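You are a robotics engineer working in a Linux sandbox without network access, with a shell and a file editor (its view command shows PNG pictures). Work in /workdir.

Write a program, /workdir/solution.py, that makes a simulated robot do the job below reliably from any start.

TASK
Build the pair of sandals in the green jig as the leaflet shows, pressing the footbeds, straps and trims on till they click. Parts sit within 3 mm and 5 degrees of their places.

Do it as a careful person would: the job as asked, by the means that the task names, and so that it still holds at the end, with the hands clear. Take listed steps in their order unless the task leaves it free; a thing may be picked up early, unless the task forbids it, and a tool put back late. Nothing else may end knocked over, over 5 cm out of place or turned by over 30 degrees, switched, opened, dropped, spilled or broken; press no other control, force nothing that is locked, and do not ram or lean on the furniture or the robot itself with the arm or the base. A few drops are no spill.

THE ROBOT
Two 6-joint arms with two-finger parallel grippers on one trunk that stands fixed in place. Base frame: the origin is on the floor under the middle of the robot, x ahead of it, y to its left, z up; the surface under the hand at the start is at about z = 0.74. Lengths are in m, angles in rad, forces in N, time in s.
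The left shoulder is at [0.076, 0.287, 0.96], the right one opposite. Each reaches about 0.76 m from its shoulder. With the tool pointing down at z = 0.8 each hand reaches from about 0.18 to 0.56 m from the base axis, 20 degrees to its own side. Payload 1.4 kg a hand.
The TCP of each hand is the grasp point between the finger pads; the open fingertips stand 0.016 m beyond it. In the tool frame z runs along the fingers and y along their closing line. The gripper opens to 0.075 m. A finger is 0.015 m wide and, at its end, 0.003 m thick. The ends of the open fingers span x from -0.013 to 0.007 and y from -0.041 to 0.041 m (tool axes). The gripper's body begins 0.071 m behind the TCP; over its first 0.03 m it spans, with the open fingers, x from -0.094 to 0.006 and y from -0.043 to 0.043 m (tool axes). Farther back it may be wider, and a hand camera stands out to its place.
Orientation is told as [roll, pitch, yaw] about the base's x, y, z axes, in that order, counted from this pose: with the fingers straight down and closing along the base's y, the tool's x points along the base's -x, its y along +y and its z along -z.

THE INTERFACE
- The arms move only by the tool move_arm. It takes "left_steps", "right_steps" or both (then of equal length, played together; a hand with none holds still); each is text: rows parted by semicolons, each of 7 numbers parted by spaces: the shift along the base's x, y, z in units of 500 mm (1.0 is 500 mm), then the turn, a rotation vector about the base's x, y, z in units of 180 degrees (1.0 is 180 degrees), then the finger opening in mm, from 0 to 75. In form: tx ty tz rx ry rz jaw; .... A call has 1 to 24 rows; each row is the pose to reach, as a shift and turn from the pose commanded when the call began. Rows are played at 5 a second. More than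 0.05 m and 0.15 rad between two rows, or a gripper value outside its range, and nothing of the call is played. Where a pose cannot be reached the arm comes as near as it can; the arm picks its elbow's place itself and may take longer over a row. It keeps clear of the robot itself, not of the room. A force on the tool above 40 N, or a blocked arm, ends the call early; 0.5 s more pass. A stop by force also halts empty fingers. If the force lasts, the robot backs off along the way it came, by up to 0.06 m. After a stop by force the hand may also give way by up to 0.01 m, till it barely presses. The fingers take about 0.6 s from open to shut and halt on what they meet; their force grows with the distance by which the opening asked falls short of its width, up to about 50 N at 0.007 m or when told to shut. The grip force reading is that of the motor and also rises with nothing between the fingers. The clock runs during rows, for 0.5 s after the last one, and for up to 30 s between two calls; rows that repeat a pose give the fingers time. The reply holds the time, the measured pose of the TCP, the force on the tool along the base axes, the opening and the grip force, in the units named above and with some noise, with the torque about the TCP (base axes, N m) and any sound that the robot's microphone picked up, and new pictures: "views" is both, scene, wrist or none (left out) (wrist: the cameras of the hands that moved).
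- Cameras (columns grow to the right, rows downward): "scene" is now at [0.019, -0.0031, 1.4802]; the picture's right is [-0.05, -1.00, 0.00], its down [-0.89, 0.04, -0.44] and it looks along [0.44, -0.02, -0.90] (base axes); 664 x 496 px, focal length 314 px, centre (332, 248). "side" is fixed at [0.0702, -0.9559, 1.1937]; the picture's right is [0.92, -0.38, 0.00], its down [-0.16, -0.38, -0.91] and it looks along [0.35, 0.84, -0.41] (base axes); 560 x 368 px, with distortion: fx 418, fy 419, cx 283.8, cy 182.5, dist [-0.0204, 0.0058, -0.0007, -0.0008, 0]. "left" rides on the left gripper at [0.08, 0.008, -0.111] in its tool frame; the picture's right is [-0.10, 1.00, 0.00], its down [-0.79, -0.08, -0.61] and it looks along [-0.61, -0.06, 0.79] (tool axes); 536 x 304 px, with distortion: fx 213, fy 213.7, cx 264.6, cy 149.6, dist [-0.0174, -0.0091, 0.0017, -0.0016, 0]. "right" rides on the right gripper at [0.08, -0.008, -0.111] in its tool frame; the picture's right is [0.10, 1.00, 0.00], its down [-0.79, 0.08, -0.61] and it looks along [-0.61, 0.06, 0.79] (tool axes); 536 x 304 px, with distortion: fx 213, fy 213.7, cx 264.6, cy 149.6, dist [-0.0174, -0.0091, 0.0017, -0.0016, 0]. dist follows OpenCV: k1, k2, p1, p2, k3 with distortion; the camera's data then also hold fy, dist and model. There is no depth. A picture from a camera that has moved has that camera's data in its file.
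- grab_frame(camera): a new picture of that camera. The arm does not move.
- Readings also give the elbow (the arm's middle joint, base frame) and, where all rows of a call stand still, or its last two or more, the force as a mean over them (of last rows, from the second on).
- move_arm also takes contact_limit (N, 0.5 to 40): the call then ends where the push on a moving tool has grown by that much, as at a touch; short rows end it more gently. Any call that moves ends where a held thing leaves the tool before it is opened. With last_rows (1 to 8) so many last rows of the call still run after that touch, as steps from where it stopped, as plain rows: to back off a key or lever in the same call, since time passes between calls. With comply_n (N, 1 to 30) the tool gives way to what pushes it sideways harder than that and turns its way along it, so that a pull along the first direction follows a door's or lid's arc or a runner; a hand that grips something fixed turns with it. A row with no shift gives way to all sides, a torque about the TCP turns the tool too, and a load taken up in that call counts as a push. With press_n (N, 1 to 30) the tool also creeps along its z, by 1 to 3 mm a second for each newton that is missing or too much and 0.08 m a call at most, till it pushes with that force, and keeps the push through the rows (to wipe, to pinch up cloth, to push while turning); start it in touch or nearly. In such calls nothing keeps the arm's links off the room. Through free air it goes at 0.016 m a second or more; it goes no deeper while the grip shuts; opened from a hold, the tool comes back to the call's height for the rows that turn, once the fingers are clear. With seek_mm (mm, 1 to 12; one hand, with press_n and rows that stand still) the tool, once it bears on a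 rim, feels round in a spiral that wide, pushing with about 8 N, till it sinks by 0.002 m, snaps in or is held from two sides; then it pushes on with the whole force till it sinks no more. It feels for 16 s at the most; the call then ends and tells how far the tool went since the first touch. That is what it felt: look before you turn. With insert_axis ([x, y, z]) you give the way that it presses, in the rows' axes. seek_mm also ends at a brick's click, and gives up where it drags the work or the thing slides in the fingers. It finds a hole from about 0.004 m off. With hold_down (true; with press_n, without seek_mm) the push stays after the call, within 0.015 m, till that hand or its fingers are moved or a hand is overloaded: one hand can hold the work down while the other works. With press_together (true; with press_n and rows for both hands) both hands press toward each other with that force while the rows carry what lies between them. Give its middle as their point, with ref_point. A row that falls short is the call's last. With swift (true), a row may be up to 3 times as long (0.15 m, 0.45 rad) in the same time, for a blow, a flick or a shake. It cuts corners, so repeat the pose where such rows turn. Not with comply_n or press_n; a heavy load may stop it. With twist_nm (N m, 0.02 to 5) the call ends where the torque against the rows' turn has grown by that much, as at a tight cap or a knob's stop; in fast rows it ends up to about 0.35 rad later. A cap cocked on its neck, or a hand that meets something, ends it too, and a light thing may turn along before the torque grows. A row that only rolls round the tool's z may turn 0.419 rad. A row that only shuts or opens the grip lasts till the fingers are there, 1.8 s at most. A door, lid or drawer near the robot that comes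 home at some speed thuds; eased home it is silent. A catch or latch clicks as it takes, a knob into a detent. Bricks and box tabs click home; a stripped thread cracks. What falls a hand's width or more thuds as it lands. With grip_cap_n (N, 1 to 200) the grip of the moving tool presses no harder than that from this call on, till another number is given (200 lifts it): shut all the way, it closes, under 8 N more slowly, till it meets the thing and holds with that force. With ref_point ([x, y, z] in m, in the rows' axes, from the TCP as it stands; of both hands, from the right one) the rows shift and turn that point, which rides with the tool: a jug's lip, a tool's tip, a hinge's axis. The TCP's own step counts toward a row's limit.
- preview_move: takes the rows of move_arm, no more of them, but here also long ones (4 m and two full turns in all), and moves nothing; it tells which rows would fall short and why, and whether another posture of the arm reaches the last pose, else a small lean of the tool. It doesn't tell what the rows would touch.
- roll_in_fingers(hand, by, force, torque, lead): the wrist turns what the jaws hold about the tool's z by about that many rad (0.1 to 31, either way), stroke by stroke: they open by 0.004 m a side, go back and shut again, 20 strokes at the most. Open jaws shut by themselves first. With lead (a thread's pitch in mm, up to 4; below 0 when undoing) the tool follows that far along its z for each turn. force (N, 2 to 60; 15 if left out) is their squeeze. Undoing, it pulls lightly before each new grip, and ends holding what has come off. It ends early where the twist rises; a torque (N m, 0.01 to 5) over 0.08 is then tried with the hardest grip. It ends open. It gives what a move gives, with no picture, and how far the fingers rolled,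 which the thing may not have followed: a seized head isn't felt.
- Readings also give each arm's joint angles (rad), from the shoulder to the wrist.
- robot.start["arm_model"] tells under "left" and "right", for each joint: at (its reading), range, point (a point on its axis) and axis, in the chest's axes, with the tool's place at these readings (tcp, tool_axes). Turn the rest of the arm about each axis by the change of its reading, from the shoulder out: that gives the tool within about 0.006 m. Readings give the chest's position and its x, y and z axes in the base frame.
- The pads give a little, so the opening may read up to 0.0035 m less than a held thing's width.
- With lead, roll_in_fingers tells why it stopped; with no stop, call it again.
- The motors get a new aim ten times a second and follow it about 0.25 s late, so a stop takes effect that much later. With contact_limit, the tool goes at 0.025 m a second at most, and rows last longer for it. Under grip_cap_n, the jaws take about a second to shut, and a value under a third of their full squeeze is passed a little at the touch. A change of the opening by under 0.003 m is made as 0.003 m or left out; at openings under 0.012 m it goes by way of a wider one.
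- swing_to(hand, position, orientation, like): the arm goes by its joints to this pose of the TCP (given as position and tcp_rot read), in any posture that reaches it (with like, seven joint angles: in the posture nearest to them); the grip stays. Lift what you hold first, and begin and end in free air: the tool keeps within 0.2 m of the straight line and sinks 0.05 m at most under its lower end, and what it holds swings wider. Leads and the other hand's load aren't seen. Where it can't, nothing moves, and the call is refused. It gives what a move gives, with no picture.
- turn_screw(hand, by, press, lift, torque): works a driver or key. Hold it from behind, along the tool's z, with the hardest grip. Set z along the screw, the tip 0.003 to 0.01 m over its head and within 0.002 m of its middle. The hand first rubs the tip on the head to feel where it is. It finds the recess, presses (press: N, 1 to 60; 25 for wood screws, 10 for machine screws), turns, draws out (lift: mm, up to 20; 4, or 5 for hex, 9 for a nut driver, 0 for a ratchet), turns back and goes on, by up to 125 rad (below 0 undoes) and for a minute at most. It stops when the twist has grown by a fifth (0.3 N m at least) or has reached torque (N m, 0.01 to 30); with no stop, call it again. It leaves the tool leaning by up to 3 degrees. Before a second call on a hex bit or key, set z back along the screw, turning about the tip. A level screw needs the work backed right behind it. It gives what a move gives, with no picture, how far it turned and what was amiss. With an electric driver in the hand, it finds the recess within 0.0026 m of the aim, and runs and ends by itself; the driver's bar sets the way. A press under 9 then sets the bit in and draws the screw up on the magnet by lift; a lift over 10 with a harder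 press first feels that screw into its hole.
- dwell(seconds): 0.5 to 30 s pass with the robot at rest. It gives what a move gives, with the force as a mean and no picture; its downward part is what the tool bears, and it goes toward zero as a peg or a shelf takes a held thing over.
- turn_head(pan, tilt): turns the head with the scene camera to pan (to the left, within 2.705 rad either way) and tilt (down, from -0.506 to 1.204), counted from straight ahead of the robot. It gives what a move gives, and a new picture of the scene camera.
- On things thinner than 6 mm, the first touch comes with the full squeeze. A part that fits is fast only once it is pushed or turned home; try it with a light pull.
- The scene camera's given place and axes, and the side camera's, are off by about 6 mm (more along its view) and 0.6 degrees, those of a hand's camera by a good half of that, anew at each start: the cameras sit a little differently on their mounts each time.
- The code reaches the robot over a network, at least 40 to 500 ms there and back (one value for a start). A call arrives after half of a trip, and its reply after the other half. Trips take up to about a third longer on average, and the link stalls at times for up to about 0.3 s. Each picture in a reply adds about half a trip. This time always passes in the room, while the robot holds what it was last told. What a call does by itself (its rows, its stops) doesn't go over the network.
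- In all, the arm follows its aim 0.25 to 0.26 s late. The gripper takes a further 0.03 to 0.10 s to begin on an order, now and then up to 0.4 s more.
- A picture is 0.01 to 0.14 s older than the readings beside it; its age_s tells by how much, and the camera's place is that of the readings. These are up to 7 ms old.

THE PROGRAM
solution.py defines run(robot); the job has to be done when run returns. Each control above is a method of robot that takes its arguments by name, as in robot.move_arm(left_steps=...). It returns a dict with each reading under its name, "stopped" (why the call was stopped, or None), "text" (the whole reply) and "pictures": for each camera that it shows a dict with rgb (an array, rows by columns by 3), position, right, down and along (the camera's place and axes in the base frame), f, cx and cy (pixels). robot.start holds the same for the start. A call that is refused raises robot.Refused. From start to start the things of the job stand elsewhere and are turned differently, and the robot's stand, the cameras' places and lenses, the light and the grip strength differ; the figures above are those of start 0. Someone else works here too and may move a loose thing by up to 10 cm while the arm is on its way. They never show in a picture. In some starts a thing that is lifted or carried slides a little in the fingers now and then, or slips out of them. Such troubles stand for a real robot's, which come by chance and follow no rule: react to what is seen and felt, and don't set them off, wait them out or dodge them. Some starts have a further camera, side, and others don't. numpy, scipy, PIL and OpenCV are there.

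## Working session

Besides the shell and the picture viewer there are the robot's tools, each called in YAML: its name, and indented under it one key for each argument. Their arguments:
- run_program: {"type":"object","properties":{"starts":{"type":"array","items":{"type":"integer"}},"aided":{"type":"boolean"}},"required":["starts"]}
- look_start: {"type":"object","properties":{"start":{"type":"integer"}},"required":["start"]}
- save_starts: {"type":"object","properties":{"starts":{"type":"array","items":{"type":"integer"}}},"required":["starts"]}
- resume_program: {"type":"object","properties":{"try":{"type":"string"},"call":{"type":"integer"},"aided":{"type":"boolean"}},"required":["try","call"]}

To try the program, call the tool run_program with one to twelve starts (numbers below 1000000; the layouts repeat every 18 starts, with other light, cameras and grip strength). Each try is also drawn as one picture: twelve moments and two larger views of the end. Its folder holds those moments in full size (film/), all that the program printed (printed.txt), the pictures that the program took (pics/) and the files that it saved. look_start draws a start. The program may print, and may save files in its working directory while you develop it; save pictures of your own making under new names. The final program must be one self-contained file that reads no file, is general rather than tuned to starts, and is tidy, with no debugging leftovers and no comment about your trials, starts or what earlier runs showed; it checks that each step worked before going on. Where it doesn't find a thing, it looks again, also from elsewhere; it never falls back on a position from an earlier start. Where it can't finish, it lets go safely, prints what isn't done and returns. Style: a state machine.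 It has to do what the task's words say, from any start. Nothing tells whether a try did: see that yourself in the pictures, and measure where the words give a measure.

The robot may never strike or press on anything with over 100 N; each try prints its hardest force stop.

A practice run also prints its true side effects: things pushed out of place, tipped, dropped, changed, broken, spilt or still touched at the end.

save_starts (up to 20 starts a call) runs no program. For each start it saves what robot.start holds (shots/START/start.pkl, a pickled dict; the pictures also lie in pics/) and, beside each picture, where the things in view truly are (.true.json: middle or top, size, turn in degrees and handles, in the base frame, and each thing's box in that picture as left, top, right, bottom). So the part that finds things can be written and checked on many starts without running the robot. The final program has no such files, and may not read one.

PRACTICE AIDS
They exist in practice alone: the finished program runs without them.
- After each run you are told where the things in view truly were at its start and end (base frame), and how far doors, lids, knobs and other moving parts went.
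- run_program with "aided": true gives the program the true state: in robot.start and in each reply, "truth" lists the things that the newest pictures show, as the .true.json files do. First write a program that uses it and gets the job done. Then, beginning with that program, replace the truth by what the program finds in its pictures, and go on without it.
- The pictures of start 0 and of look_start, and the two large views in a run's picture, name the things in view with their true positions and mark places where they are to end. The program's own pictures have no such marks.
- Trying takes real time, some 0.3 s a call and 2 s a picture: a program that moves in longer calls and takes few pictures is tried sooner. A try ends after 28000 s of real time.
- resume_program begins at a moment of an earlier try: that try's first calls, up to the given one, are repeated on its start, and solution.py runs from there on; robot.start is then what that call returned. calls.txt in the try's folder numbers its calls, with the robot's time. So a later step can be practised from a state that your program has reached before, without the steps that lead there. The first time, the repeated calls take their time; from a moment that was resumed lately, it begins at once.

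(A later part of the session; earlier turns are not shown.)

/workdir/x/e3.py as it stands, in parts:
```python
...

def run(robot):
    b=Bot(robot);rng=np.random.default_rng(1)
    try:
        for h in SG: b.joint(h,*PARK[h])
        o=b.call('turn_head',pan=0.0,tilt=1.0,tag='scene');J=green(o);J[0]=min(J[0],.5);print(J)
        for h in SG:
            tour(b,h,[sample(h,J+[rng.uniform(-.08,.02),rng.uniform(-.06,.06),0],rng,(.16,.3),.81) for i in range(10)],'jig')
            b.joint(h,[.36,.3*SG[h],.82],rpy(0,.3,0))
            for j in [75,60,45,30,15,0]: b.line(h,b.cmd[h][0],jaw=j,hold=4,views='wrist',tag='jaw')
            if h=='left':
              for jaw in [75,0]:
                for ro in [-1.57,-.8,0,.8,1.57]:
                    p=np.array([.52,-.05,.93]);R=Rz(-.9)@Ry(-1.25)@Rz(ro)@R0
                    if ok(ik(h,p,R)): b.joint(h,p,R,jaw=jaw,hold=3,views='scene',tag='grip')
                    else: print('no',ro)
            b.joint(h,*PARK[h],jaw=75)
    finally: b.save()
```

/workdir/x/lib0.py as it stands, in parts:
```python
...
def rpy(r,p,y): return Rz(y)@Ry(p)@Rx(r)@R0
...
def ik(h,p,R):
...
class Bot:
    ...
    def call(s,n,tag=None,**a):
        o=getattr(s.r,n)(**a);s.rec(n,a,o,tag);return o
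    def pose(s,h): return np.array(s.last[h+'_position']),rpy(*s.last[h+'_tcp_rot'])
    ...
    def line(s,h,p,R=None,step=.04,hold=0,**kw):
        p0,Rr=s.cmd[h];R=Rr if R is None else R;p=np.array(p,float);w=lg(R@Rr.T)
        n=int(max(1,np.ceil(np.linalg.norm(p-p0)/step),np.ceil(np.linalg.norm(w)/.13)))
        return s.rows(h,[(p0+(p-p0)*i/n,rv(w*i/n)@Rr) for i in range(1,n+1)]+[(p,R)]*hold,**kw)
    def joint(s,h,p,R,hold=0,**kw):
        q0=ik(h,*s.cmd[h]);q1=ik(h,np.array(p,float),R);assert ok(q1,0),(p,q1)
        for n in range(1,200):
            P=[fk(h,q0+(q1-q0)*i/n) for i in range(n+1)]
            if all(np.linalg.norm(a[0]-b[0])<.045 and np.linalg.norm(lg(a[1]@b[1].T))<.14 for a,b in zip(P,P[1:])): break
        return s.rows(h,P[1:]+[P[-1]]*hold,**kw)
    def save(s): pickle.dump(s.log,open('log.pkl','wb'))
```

```bash
cd /workdir && grep -E '^(a|s[012]|p|u|up|cl|zero|pn|STOP) ' runs/008_start1/printed.txt | sed 's/  */ /g' | head -100; grep -vE '^(a|s[012]|p|u|up|cl|zero|pn|STOP|right_|left_|chest|head)' runs/008_start1/printed.txt | head -12
```

```text
a [ 0. 0. 30.] [ 1.5 0.6 32.7] [-0.1, -0.8, 0.9] [ -1.1 12.8 -14.5 11.4 -5.1 4.9] 
s0 [ 1.2 0. 30. ] [ 1.4 0.9 32.4] [-1.6, 0.7, -0.7] [ -0.4 18.3 -26.3 15.9 -4.5 1.8] 
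s0 [ 2.4 0. 30. ] [ 3.3 0.3 33. ] [-3.0, 1.5, 0.2] [ 0.3 15.7 -19. 13. -5.3 1.4] 
s0 [ 3.6 0. 30. ] [ 4.5 -0.3 32.7] [5.6, -3.4, 0.5] [ 1.3 13.6 -16.2 12.2 -5.5 2.4] 
s0 [ 4.8 0. 30. ] [ 4.7 -0.3 32.1] [-1.9, 0.4, -1.0] [ 2.5 15.3 -21.9 13.4 -6.6 3.7] 
s0 [ 6. 0. 30.] [ 5.4 -0.4 32.1] [-1.4, 0.4, -0.3] [ 2.8 24.1 -39.3 24.7 -5.7 3.8] 
s0 [ 7.2 0. 30. ] [ 7.3 -0.5 32.6] [-7.2, 4.0, 0.4] [ 2.3 19.7 -28.6 18.4 -5.8 4.3] 
s0 [ 6. 0. 30.] [ 6.9 -1. 31.9] [1.2, -1.2, 0.1] [ 2.2 7.4 -7.1 7.5 -4.7 3.4] 
s0 [ 4.8 0. 30. ] [ 4. -0.2 27.7] [6.4, -2.3, -0.4] [ 2.6 0.9 -10.8 8.4 -5.4 2.7] 
s0 [ 3.6 0. 30. ] [ 2.8 1. 26.1] [5.5, -3.3, -0.2] [ 0.5 -4.8 -5.8 4.6 -5.4 3. ] 
s0 [ 2.4 0. 30. ] [-0.1 0. 25.3] [-3.1, 2.4, -0.7] [ 3.7 -1.8 -15. 8.6 -5.3 2.4] 
s0 [ 1.2 0. 30. ] [-0.7 1. 25.9] [2.3, -1.1, -0.9] [ 1.5 -2. -12.3 6.3 -4.9 0.2] 
s0 [ 0. 0. 30.] [-0.7 2.6 26.3] [7.4, -4.1, -0.7] [ -2.3 -0.2 -14.1 8.8 -4.6 -1.7] 
s0 [-1.2 0. 30. ] [-2.6 1.6 25.6] [1.8, -0.4, -0.3] [ 0.5 -3. -11.5 7.1 -6. -0.8] 
s0 [-2.4 0. 30. ] [-3.8 2. 25.8] [2.4, -0.7, -0.3] [ -0.2 -1.7 -13.3 7.6 -5.9 -1.5] 
s0 [-3.6 0. 30. ] [-4.8 1.7 25.9] [5.9, -2.2, -0.1] [ -0.2 -0.9 -14.5 9.9 -4.4 -2.7] 
s0 [-2.4 0. 30. ] [-4.3 1.5 26.2] [-5.9, 3.3, -0.3] [ 0.7 3.1 -21.1 12.4 -4.5 -1.7] 
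s0 [-1.2 0. 30. ] [-2.2 1.6 28.1] [-2.3, 1.1, 0.9] [ -0.7 10.5 -28.1 18.3 -3.1 -2.7] 
s0 [ 0. 0. 30.] [ 0.4 0.6 32.2] [-5.6, 2.1, -0.2] [ -0. 15.6 -21.8 14.3 -4. -0.8] 
s1 [ 0. 1.2 30. ] [ 0.9 0.7 33. ] [-2.0, 1.0, -0.2] [ 1.7 12.6 -12.7 9.9 -5.2 0.8] 
s1 [ 0. 2.4 30. ] [ 1.3 1.2 33.1] [-1.5, 0.6, 0.3] [ 2.6 7.8 -3.1 4.9 -5.3 1.6] 
s1 [ 0. 3.6 30. ] [ 0.1 2.1 31. ] [1.1, -1.2, 0.0] [ 4.2 6.4 -8.5 8.1 -6.1 3.6] 
s1 [ 0. 4.8 30. ] [-0.2 3.6 30. ] [1.9, -0.7, 1.4] [ 3.7 1.5 -2.9 3.5 -4.8 1.5] 
s1 [ 0. 6. 30.] [-1.9 5.4 26.9] [0.9, -1.9, -0.3] [ 4.2 -2.7 -7. 3.6 -5.6 3.7] 
s1 [ 0. 7.2 30. ] [-1.7 6.5 26.1] [1.6, -0.3, -0.2] [ 4.5 -5.7 -4.2 3.4 -6.5 4. ] 
s1 [ 0. 6. 30.] [-1.7 6.3 26.1] [-0.4, 0.2, -0.6] [ 2.8 -2.7 -10.2 6.5 -6.2 2.3] 
s1 [ 0. 4.8 30. ] [-0.6 5.3 28. ] [0.0, 0.9, 0.2] [ 1.8 -0.1 -7.7 5.6 -6.7 0. ] 
s1 [ 0. 3.6 30. ] [ 0.2 4.3 29.8] [-1.4, 0.4, 0.0] [ 0.4 4.2 -8.9 6.9 -4.7 -3.7] 
s1 [ 0. 2.4 30. ] [ 1.2 3.2 31.9] [-0.8, 0.7, -1.2] [-0.3 7.1 -6.3 5.5 -5.4 -4.8] 
s1 [ 0. 1.2 30. ] [ 1.2 2.4 32. ] [-2.1, 0.6, 0.3] [ -1.1 10.8 -13.3 10.3 -4.6 -6.7] 
s1 [ 0. 0. 30.] [ 1.8 1.2 32. ] [-3.0, 1.2, 0.1] [-1.6 7.1 -6. 6.6 -4.7 -6.2] 
s1 [ 0. -1.2 30. ] [ 1.6 -0.1 32.6] [4.9, -0.6, -1.1] [ -1.6 13.3 -15.8 12.8 -4. -5.4] 
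s1 [ 0. -2.4 30. ] [ 1.2 -0.9 32.3] [-1.3, 0.4, 0.3] [ -1.6 12.3 -15.1 10.4 -5. -5.2] 
s1 [ 0. -3.6 30. ] [ 1. -2. 32.9] [-1.9, 1.4, 0.1] [ -2.2 16.2 -20.3 12.7 -3.1 -5.9] 
s1 [ 0. -2.4 30. ] [ 1.7 -2. 32.2] [-1.9, 0.6, 0.3] [ -0.5 10. -11.1 11.2 -4.3 -4.3] 
s1 [ 0. -1.2 30. ] [ 1.1 -0.8 31.7] [1.4, -0.7, 0.1] [ 0.2 7.1 -7.1 6.5 -5. -2.4] 
s1 [ 0. 0. 30.] [ 0.5 0.6 30.1] [1.5, -2.9, 0.0] [ 0.3 2.3 -4. 3.7 -5.1 -1.8] 
s2 [ 0. 0. 31.2] [ 0.5 0.7 30.1] [0.8, -0.7, -0.1] [-0.2 -1.6 -1.2 2.8 -4.4 -0.2] 
s2 [ 0. 0. 32.4] [-0.2 0.6 30.3] [-1.4, 1.2, 0.1] [ 0.8 -0.6 -7.1 6.5 -4.7 -1.1] 
s2 [ 0. 0. 33.6] [-0.2 0.4 30.6] [2.1, -1.1, 0.0] [ 1.1 -2. -8. 8.7 -4.8 -0.8] 
s2 [ 0. 0. 34.8] [-0.6 0.4 30.5] [1.3, -0.9, 0.2] [ 1.4 -0.4 -16.2 15.4 -4.8 -0.4] 
s2 [ 0. 0. 36.] [-1.3 0.7 31.1] [0.8, -0.4, 1.0] [ 1.8 -0. -19.3 15.5 -5.6 -0.8] 
s2 [ 0. 0. 37.2] [-1.2 1.1 32.8] [0.4, -0.9, -0.4] [ 0.8 -2. -13.5 9.8 -4.7 -0.7] 
s2 [ 0. 0. 36.] [-1. 1.4 32.8] [3.0, -0.9, -0.2] [ 0.1 -1.4 -9.9 5.6 -4.6 -1.4] 
s2 [ 0. 0. 34.8] [-1.4 1.5 31.6] [-5.5, 2.2, -0.5] [-0.1 -1.7 -9.2 3.5 -3.7 -1.4] 
s2 [ 0. 0. 33.6] [-1.1 2.4 31.4] [-0.8, 0.5, 0.6] [-1.9 0.1 -8.8 1.3 -3.7 -1.2] 
s2 [ 0. 0. 32.4] [-0.8 0.6 31.6] [2.2, -0.9, 0.0] [ 1.3 4.4 -11.7 6. -4.8 -0.6] 
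s2 [ 0. 0. 31.2] [-0.4 0.2 31.1] [4.0, -1.6, -0.7] [ 1.3 5.8 -11.7 7.3 -3.9 -0.8] 
s2 [ 0. 0. 30.] [-0. 0.5 30.7] [-2.4, 1.4, -0.5] [ 0.6 6.5 -9.8 5.8 -4.2 -1.5] 
s2 [ 0. 0. 28.8] [ 0.5 0. 30.9] [-0.3, -0.5, 0.0] [ 1.1 6.8 -4.9 2.7 -4.3 -1.3] 
s2 [ 0. 0. 27.6] [-0.3 0.6 28.5] [0.4, -1.2, -0.3] [ 0.7 8.8 -13.7 7.2 -4.2 -1.5] 
s2 [ 0. 0. 26.4] [ 0.1 0.8 27.5] [1.2, -0.8, 0.2] [ -0.2 7.9 -11.1 6.1 -3.2 -2.5] 
s2 [ 0. 0. 27.6] [-0.4 0.5 27.3] [0.1, -0.1, 0.2] [ 1. 8. -16.9 11.2 -4.3 -1.2] 
s2 [ 0. 0. 28.8] [-0.9 0.3 27. ] [-2.2, 1.0, 0.7] [ 1.6 7.6 -22. 15.8 -3.9 -0.5] 
s2 [ 0. 0. 30.] [-1.2 0.7 27.7] [-1.0, -0.1, -1.0] [ 1.2 6.5 -21.9 14.6 -3.9 -0.7] 
p [ 0. 0. 16.] [ 1.5 -0.6 21.3] [0.0, -0.7, 0.3] [ 1.1 15.9 -10.2 6.8 -4.2 -0.1] 
p [ 0. 0. 14.] [-1.9 -0.6 15.3] [-6.5, 3.1, 0.3] [ 4.5 14.2 -22.7 10.2 -5.6 1.3] 
p [ 0. 0. 12.] [-0. 0.6 15.4] [1.3, -1.8, 0.5] [ 0. 16.3 -18.6 8.6 -3.1 -0.5] 
p [ 0. 0. 10.] [-0.1 0.5 13.2] [-2.0, 0.2, 0.6] [ 0.7 13.6 -13.9 5. -4.2 -1.7] 
p [0. 0. 8.] [ 0.9 -0.7 12.8] [-0.1, 0.3, 0.6] [ 1.8 15.3 -11.2 6.1 -4.1 -0.2] 
p [0. 0. 6.] [ 0.6 -0.7 11.3] [0.0, 0.6, 0.8] [ 2. 17.8 -14. 6.5 -4.2 0.1] 
p [0. 0. 4.] [-0.2 0.2 7.1] [-2.9, 0.1, -0.8] [ 1. 14. -15.2 6.3 -3.4 -1.4] 
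p [0. 0. 2.] [ 0.6 -0.4 6. ] [-1.8, 0.7, 0.3] [ 1.4 12.3 -8.3 3.3 -3.4 -1.3] 
p [0. 0. 0.] [0.4 0. 3.4] [-4.3, 2.7, 0.5] [ 0.9 10.4 -6.9 1.6 -3.3 -1.6] 
p [ 0. 0. -2.] [ 0.4 -0.5 3.4] [0.3, 0.7, 2.1] [ 1.7 15.2 -8.5 0.5 -3.5 -0.9] 
p [ 0. 0. -4.] [0.6 0. 3.3] [-2.5, 0.7, 1.5] [ 1. 17.6 -5.5 -5.3 -4.3 -1.6] 
p [ 0. 0. -6.] [ 0.4 -0.5 3.2] [-0.7, 0.5, 2.9] [ 1.7 20.7 -4. -9.5 -3.5 -0.9] 
p [ 0. 0. -8.] [ 0.5 -0.2 3. ] [-1.0, 1.0, 3.7] [ 1.4 23. -1.3 -14.9 -4.3 -1.2] 
p [ 0. 0. -10.] [ 0.7 -0.1 3. ] [-1.9, 1.5, 3.1] [ 0.8 25.9 1.1 -19.9 -3.7 0.1] 
p [ 0. 0. -12.] [ 0.7 -0.3 2.9] [-0.5, -0.3, 5.5] [ 1.1 28.2 4.2 -25.3 -3.7 0.4] 
p [ 0. 0. -14.] [ 0.8 -0.2 2.8] [0.6, -0.4, 4.7] [ 0.8 31. 6.4 -30.3 -3.7 0.2] 
p [ 0. 0. -16.] [ 0.7 -0.2 2.7] [0.7, 0.0, 6.2] [ 1.2 37.4 1.3 -29.8 -4.7 0.4] 
p [ 0. 0. -18.] [ 0.3 -0.4 2.5] [-2.7, 1.5, 7.2] [ 1.9 42.1 -0.7 -32.6 -4.8 1.1] 
p [ 0. 0. -20.] [0.6 0. 2.5] [-0.4, 0.6, 8.1] [ 0.4 46.3 -1. -35.3 -2.3 -2.4] 
p [ 0. 0. -22.] [ 0.4 -0.2 2.4] [-2.4, 1.8, 8.1] [ 1. 50.1 -0.7 -39.3 -2.4 -1.9] 
p [ 0. 0. -24.] [0.6 0. 2.4] [-0.6, 0.6, 9.2] [ 0.4 52.9 1.7 -44.5 -2.3 -2.4] 
p [ 0. 0. -26.] [ 0.4 -0.2 2.2] [-3.6, 1.2, 8.9] [ 1. 56.7 1.5 -48.2 -2.4 -1.9] 
p [ 0. 0. -28.] [0.5 0. 2. ] [-3.0, 1.8, 9.1] [ 0.5 59.9 2.3 -52.2 -2.4 -2.4] 
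p [ 0. 0. -30.] [ 0.5 -0.1 2. ] [-3.2, 0.9, 10.3] [ 0.7 63.2 3.9 -57.1 -2.4 -2.2] 
p [ 0. 0. -32.] [ 0.6 -0.1 1.9] [-2.6, 0.4, 11.1] [ 0.6 66.1 5.8 -61.9 -2.4 -2.3] 
p [ 0. 0. -34.] [ 0.5 -0.1 1.8] [-3.2, 1.1, 10.9] [ 0.8 68.2 9.5 -68.9 -2.7 -2.9] 
p [ 0. 0. -36.] [0.6 0.1 1.8] [-2.2, 2.1, 11.9] [ 0.4 71.9 10.2 -73.4 -2.8 -2.4] 
p [ 0. 0. -38.] [1.1 0.4 1.8] [0.7, -0.9, 12.2] [ -0.5 73.7 14.7 -79.6 -2.6 -3.3] 
p [ 0. 0. -40.] [ 0.4 -0.3 1.3] [-3.4, 2.3, 13.4] [ 1.3 78.8 10.7 -80.8 -2.8 -2.5] 
p [ 0. 0. -42.] [ 0.3 -0.5 1.2] [-4.2, 2.3, 13.7] [ 1.7 82.5 11. -84.8 -2.8 -2.1] 
p [ 0. 0. -44.] [ 0.3 -0.5 1.1] [-2.3, 1.8, 14.3] [ 1.7 86.3 11.2 -88.8 -2.8 -2.1] 
p [ 0. 0. -46.] [ 0.6 -0.2 0.9] [-4.0, 2.4, 14.9] [ 0.8 84.3 22.5 -101.2 -2.2 -2.7] 
p [ 0. 0. -48.] [ 0.4 -0.6 0.9] [-3.4, 0.7, 15.5] [ 1.7 88.3 22.7 -105.2 -2. -3.8] 
p [ 0. 0. -50.] [ 0.4 -0.6 0.8] [-3.5, 1.9, 16.1] [ 1.1 93.6 19.7 -106.7 -0.1 -4.4] 
p [ 0. 0. -52.] [ 0.4 -0.6 0.8] [-3.3, 1.5, 16.5] [ 0.8 94.9 25.2 -115.3 0.8 -4.6] 
p [ 0. 0. -54.] [ 0.3 -0.7 0.6] [-5.6, 2.2, 17.5] [ 1.6 97.7 27. -120.8 -1.2 -3.7] 
p [ 0. 0. -56.] [ 0.3 -0.7 0.5] [-6.5, 3.8, 19.3] [ 1.6 101.8 26.6 -124.5 -1.2 -3.7] 
p [ 0. 0. -58.] [ 0.1 -1. 0.4] [-7.0, 3.5, 18.7] [ 2. 103.3 31.2 -132.3 0. -5.1] 
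p [ 0. 0. -60.] [ 0.3 -0.8 0.1] [-7.2, 3.7, 19.6] [ 1.5 106.7 31.4 -135.8 0.1 -5.6] 
p [ 0. 0. -62.] [ 0.3 -1. 0. ] [-7.2, 3.3, 19.0] [ 1.9 110.3 31.8 -139.9 0. -5.2] 
u [ 0. 0. -58.] [ 0.3 -0.9 0.3] [-5.4, 3.5, 18.1] [ 1.7 102.3 32.8 -132.8 0.1 -5.4] 
u [ 0. 0. -54.] [ 0.3 -1.1 0.5] [-4.3, 2.6, 16.4] [ 2. 93.5 35. -126.3 0. -5.1] 
u [ 0. 0. -50.] [ 0.6 -0.7 0.9] [-2.6, 1.0, 16.3] [ 0.8 89.5 28.4 -112.8 1.1 -6.5] 
u [ 0. 0. -46.] [ 0.6 -0.6 1.1] [-1.0, 0.7, 14.7] [ 0.7 81.9 28. -104.8 1.2 -6.7] 
u [ 0. 0. -42.] [ 0.4 -1. 1.3] [-1.9, 0.6, 13.9] [ 1.5 74.2 27.9 -97.1 1. -5.8] 
left joints allow a turn about the tool's z of: [2.618, -1.571]
stopped in row 2 (left hand): the force on the tool changed by as much as was asked; the commanded pose now lies on the row's line, as far along as the tool got
left joints allow a turn about the tool's z of: [2.618, -1.571]
dn [-3.8  2.7 29.6] [-2.3  2.2  1.7] [-1.9, 1.7, 9.8] [ -0.6 -25.4 -62.1  97.7   0.3   0.5] 
left joints allow a turn about the tool's z of: [2.618, -1.571]
the left tool went since the first touch: [0.0001, -0.0001, 0.0]
seek [-3.8  2.7 29.6] [-3.4 -0.6  2.4] [2.2, -1.6, 9.9] [  4.6  -9.2 -91.6 122.5   3.4  -4.2] 
```

```bash
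cd /workdir
python3 - <<'E'
s=open('x/e3.py').read();s=s[:s.index('def run(')]
s+='''
def run(robot):
    b=Bot(robot);h='left';out=[]
    def show(t,o): out.append(np.r_[(b.pose(h)[0]-b.cmd[h][0])*1000,(ik(h,*b.pose(h))-ik(h,*b.cmd[h]))*1000])
    def flush(t):
        a=np.array(out);out.clear();print(t,'mean',np.round(a.mean(0),1),'sd',np.round(a.std(0),2),'step',np.round(np.diff(a,axis=0).std(0),2))
        if t in('dwell','zero','down1'): print(np.round(a[:,:3].T,1))
    try:
        P0=np.array([.42,.12,.9]);R=rpy(0,-.2,0)
        b.joint(h,P0,R)
        for k in range(10): show('',b.call('dwell',seconds=.5))
        flush('dwell')
        for k in range(10): show('',b.line(h,P0))
        flush('zero')
        for k in range(8): show('',b.line(h,P0,hold=5))
        flush('zero6')
        for k in range(12): show('',b.line(h,b.cmd[h][0]-[0,0,.002]))
        flush('down1')
        for k in range(10): show('',b.line(h,b.cmd[h][0]-[0,0,.002],step=.0004))
        flush('down5')
        for k in range(8): show('',b.line(h,b.cmd[h][0]-[0,0,.002],contact_limit=15))
        flush('downcl')
        for k in range(8): show('',b.line(h,b.cmd[h][0]-[0,0,.002],swift=True))
        flush('swift')
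        for k in range(8):
            b.line(h,P0+[0,0,.02]);show('',b.line(h,P0,step=.004))
        flush('repeat')
        print(b.last['text'])
    finally: b.save()
'''
open('x/e5.py','w').write(s)
E
cat x/lib0.py x/e5.py > solution.py
```

```text
(no output)
```

run_program:
  starts: [3]
  aided: true

```text
start 3: the program ran to its end; ended at 110 s after 83 calls; force stops 0; side effects: none; picture: runs/009_start3/film.png
truly, at the start (base frame, m): left outsole middle [0.447, 0.193, 0.757], turned -79.0 degrees; left cork platform middle [0.468, -0.3, 0.75], turned -90.0 degrees; right outsole middle [0.457, -0.181, 0.757], turned -88.0 degrees; right cork platform middle [0.52, 0.337, 0.75], turned -86.0 degrees; left footbed middle [0.567, 0.485, 0.745], turned -76.0 degrees; toe strap middle [0.269, 0.359, 0.752], turned -57.0 degrees; leather flower middle [0.353, 0.355, 0.745], turned 125.0 degrees; instep strap middle [0.295, 0.244, 0.769], turned -90.0 degrees; dress buckle middle [0.251, 0.257, 0.744], turned 88.0 degrees; ankle strap middle [0.262, 0.515, 0.751], turned -52.0 degrees; dome stud middle [0.278, 0.043, 0.746], turned -61.0 degrees; right footbed middle [0.567, -0.418, 0.745], turned -97.0 degrees; toe strap middle [0.269, -0.173, 0.752], turned -64.0 degrees; leather flower middle [0.313, -0.363, 0.745], turned 131.0 degrees; instep strap middle [0.375, -0.522, 0.753], turned 178.0 degrees; dress buckle middle [0.267, 0.148, 0.744], turned -23.0 degrees
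truly, at the end (base frame, m): left outsole middle [0.447, 0.193, 0.757], turned -79.0 degrees; left cork platform middle [0.468, -0.3, 0.75], turned -90.0 degrees; right outsole middle [0.457, -0.181, 0.757], turned -88.0 degrees; right cork platform middle [0.52, 0.337, 0.75], turned -86.0 degrees; left footbed middle [0.567, 0.485, 0.745], turned -76.0 degrees; toe strap middle [0.269, 0.359, 0.752], turned -57.0 degrees; leather flower middle [0.353, 0.355, 0.745], turned 125.0 degrees; instep strap middle [0.295, 0.244, 0.769], turned -90.0 degrees; dress buckle middle [0.251, 0.257, 0.744], turned 88.0 degrees; ankle strap middle [0.262, 0.515, 0.751], turned -52.0 degrees; dome stud middle [0.278, 0.043, 0.746], turned -61.0 degrees; right footbed middle [0.567, -0.418, 0.745], turned -97.0 degrees; toe strap middle [0.269, -0.173, 0.752], turned -64.0 degrees; leather flower middle [0.313, -0.363, 0.745], turned 131.0 degrees; instep strap middle [0.375, -0.522, 0.753], turned 178.0 degrees; dress buckle middle [0.267, 0.148, 0.744], turned -23.0 degrees
02 0.09] step [0.04 0.04 0.03 0.09 0.17 0.36 0.2  0.02 0.09]
[[-1.1 -1.1 -1.1 -1.  -1.  -1.  -0.9 -0.9 -0.9 -0.9]
 [ 2.3  2.3  2.3  2.2  2.2  2.2  2.2  2.1  2.1  2.1]
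 [ 0.6  0.6  0.6  0.7  0.7  0.7  0.7  0.7  0.7  0.7]]
zero mean [-0.7  2.   0.6  5.7 -7.4  8.8 -2.8 -6.6  7.7] sd [0.05 0.05 0.05 0.23 0.58 1.07 1.3  0.43 0.16] step [0.03 0.03 0.03 0.19 0.49 0.87 0.94 0.3  0.14]
[[-0.8 -0.8 -0.8 -0.8 -0.8 -0.7 -0.7 -0.7 -0.7 -0.7]
 [ 2.1  2.1  2.1  2.   2.   2.   2.   2.   2.   2. ]
 [ 0.7  0.7  0.7  0.6  0.6  0.6  0.6  0.6  0.6  0.6]]
zero6 mean [-0.5  1.9  0.6  5.5 -6.7  8.  -3.1 -6.3  7.5] sd [0.07 0.05 0.   0.07 0.3  0.46 0.16 0.01 0.07] step [0.05 0.03 0.   0.1  0.16 0.24 0.08 0.02 0.1 ]
down1 mean [ 0.4  0.2  2.6  3.4 -6.7 -0.   0.7 -6.7  3.8] sd [0.37 0.51 0.65 0.86 1.45 2.69 1.66 0.88 0.82] step [0.62 0.48 0.77 1.09 2.19 3.69 2.18 1.22 1.08]
[[-0.1  0.5 -0.1  0.7  0.9  0.1  0.3  0.6  0.2  1.1  0.1  0.5]
 [ 1.1  0.7  0.6  0.6  0.   0.1  0.5  0.2 -0.3 -0.9  0.2 -0.1]
 [ 1.7  2.5  2.8  3.7  2.   1.7  2.1  2.6  3.6  3.3  2.6  2.8]]
down5 mean [ 0.3 -0.5  2.8  1.7 -6.4 -1.2  1.8 -6.5  1.4] sd [0.37 0.3  0.44 0.79 1.   2.11 1.91 0.74 0.68] step [0.59 0.31 0.45 1.09 1.08 2.08 2.43 1.28 1.08]
downcl mean [ 0.7 -0.7  2.8  1.4 -5.7 -2.4  2.  -5.9  1.7] sd [0.41 0.37 0.44 0.89 0.86 2.55 2.   0.65 0.56] step [0.49 0.59 0.54 1.39 1.29 3.47 3.04 0.82 0.81]
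swift mean [ 0.5 -0.6  3.2  1.5 -7.3 -1.7  3.3 -5.7  1. ] sd [0.44 0.29 0.42 0.69 0.94 2.07 1.59 0.61 0.7 ] step [0.38 0.34 0.31 0.95 1.59 1.46 1.45 0.84 0.9 ]
repeat mean [ 0.2 -0.5  2.5  1.4 -5.2 -2.   2.  -5.7  1.5] sd [0.53 0.37 0.63 0.84 0.88 3.33 1.92 0.65 0.35] step [0.81 0.44 0.97 0.98 1.46 5.24 3.33 1.03 0.7 ]
clock: 109.7
left_position: [0.4208, 0.1191, 0.9032]
left_tcp_rot: [-0.007, -0.204, 0.0]
left_contact_force: [0.1, 0.6, -0.2]
left_moment: [-0.02, 0.02, -0.01]
left_grip_width: 0.0749
left_finger_force: 0.0
left_joint angles: [0.452, 0.511, 0.0, 1.47, 0.974, 1.653, 0.443]
left_elbow: [0.1941, 0.235, 1.1899]
right_position: [0.3115, -0.1178, 0.9565]
right_tcp_rot: [0.0, 0.004, 0.0]
right_contact_force: [-1.3, -0.2, 0.1]
right_moment: [0.03, 0.02, -0.01]
right_grip_width: 0.0749
right_finger_force: 0.0
right_joint angles: [0.552, 0.293, 0.0, 1.581, 1.271, 1.569, 0.55]
right_elbow: [0.142, -0.249, 1.213]
left joints allow a turn about the tool's z of: [2.618, -1.571]
chest position: [-0.0001, -0.0, 0.9601]
chest axes: [[1.0, 0.0, 0.0], [0.0, 1.0, 0.0], [0.0, 0.0, 1.0]]
head pan, tilt: [0.079, 1.101]
```

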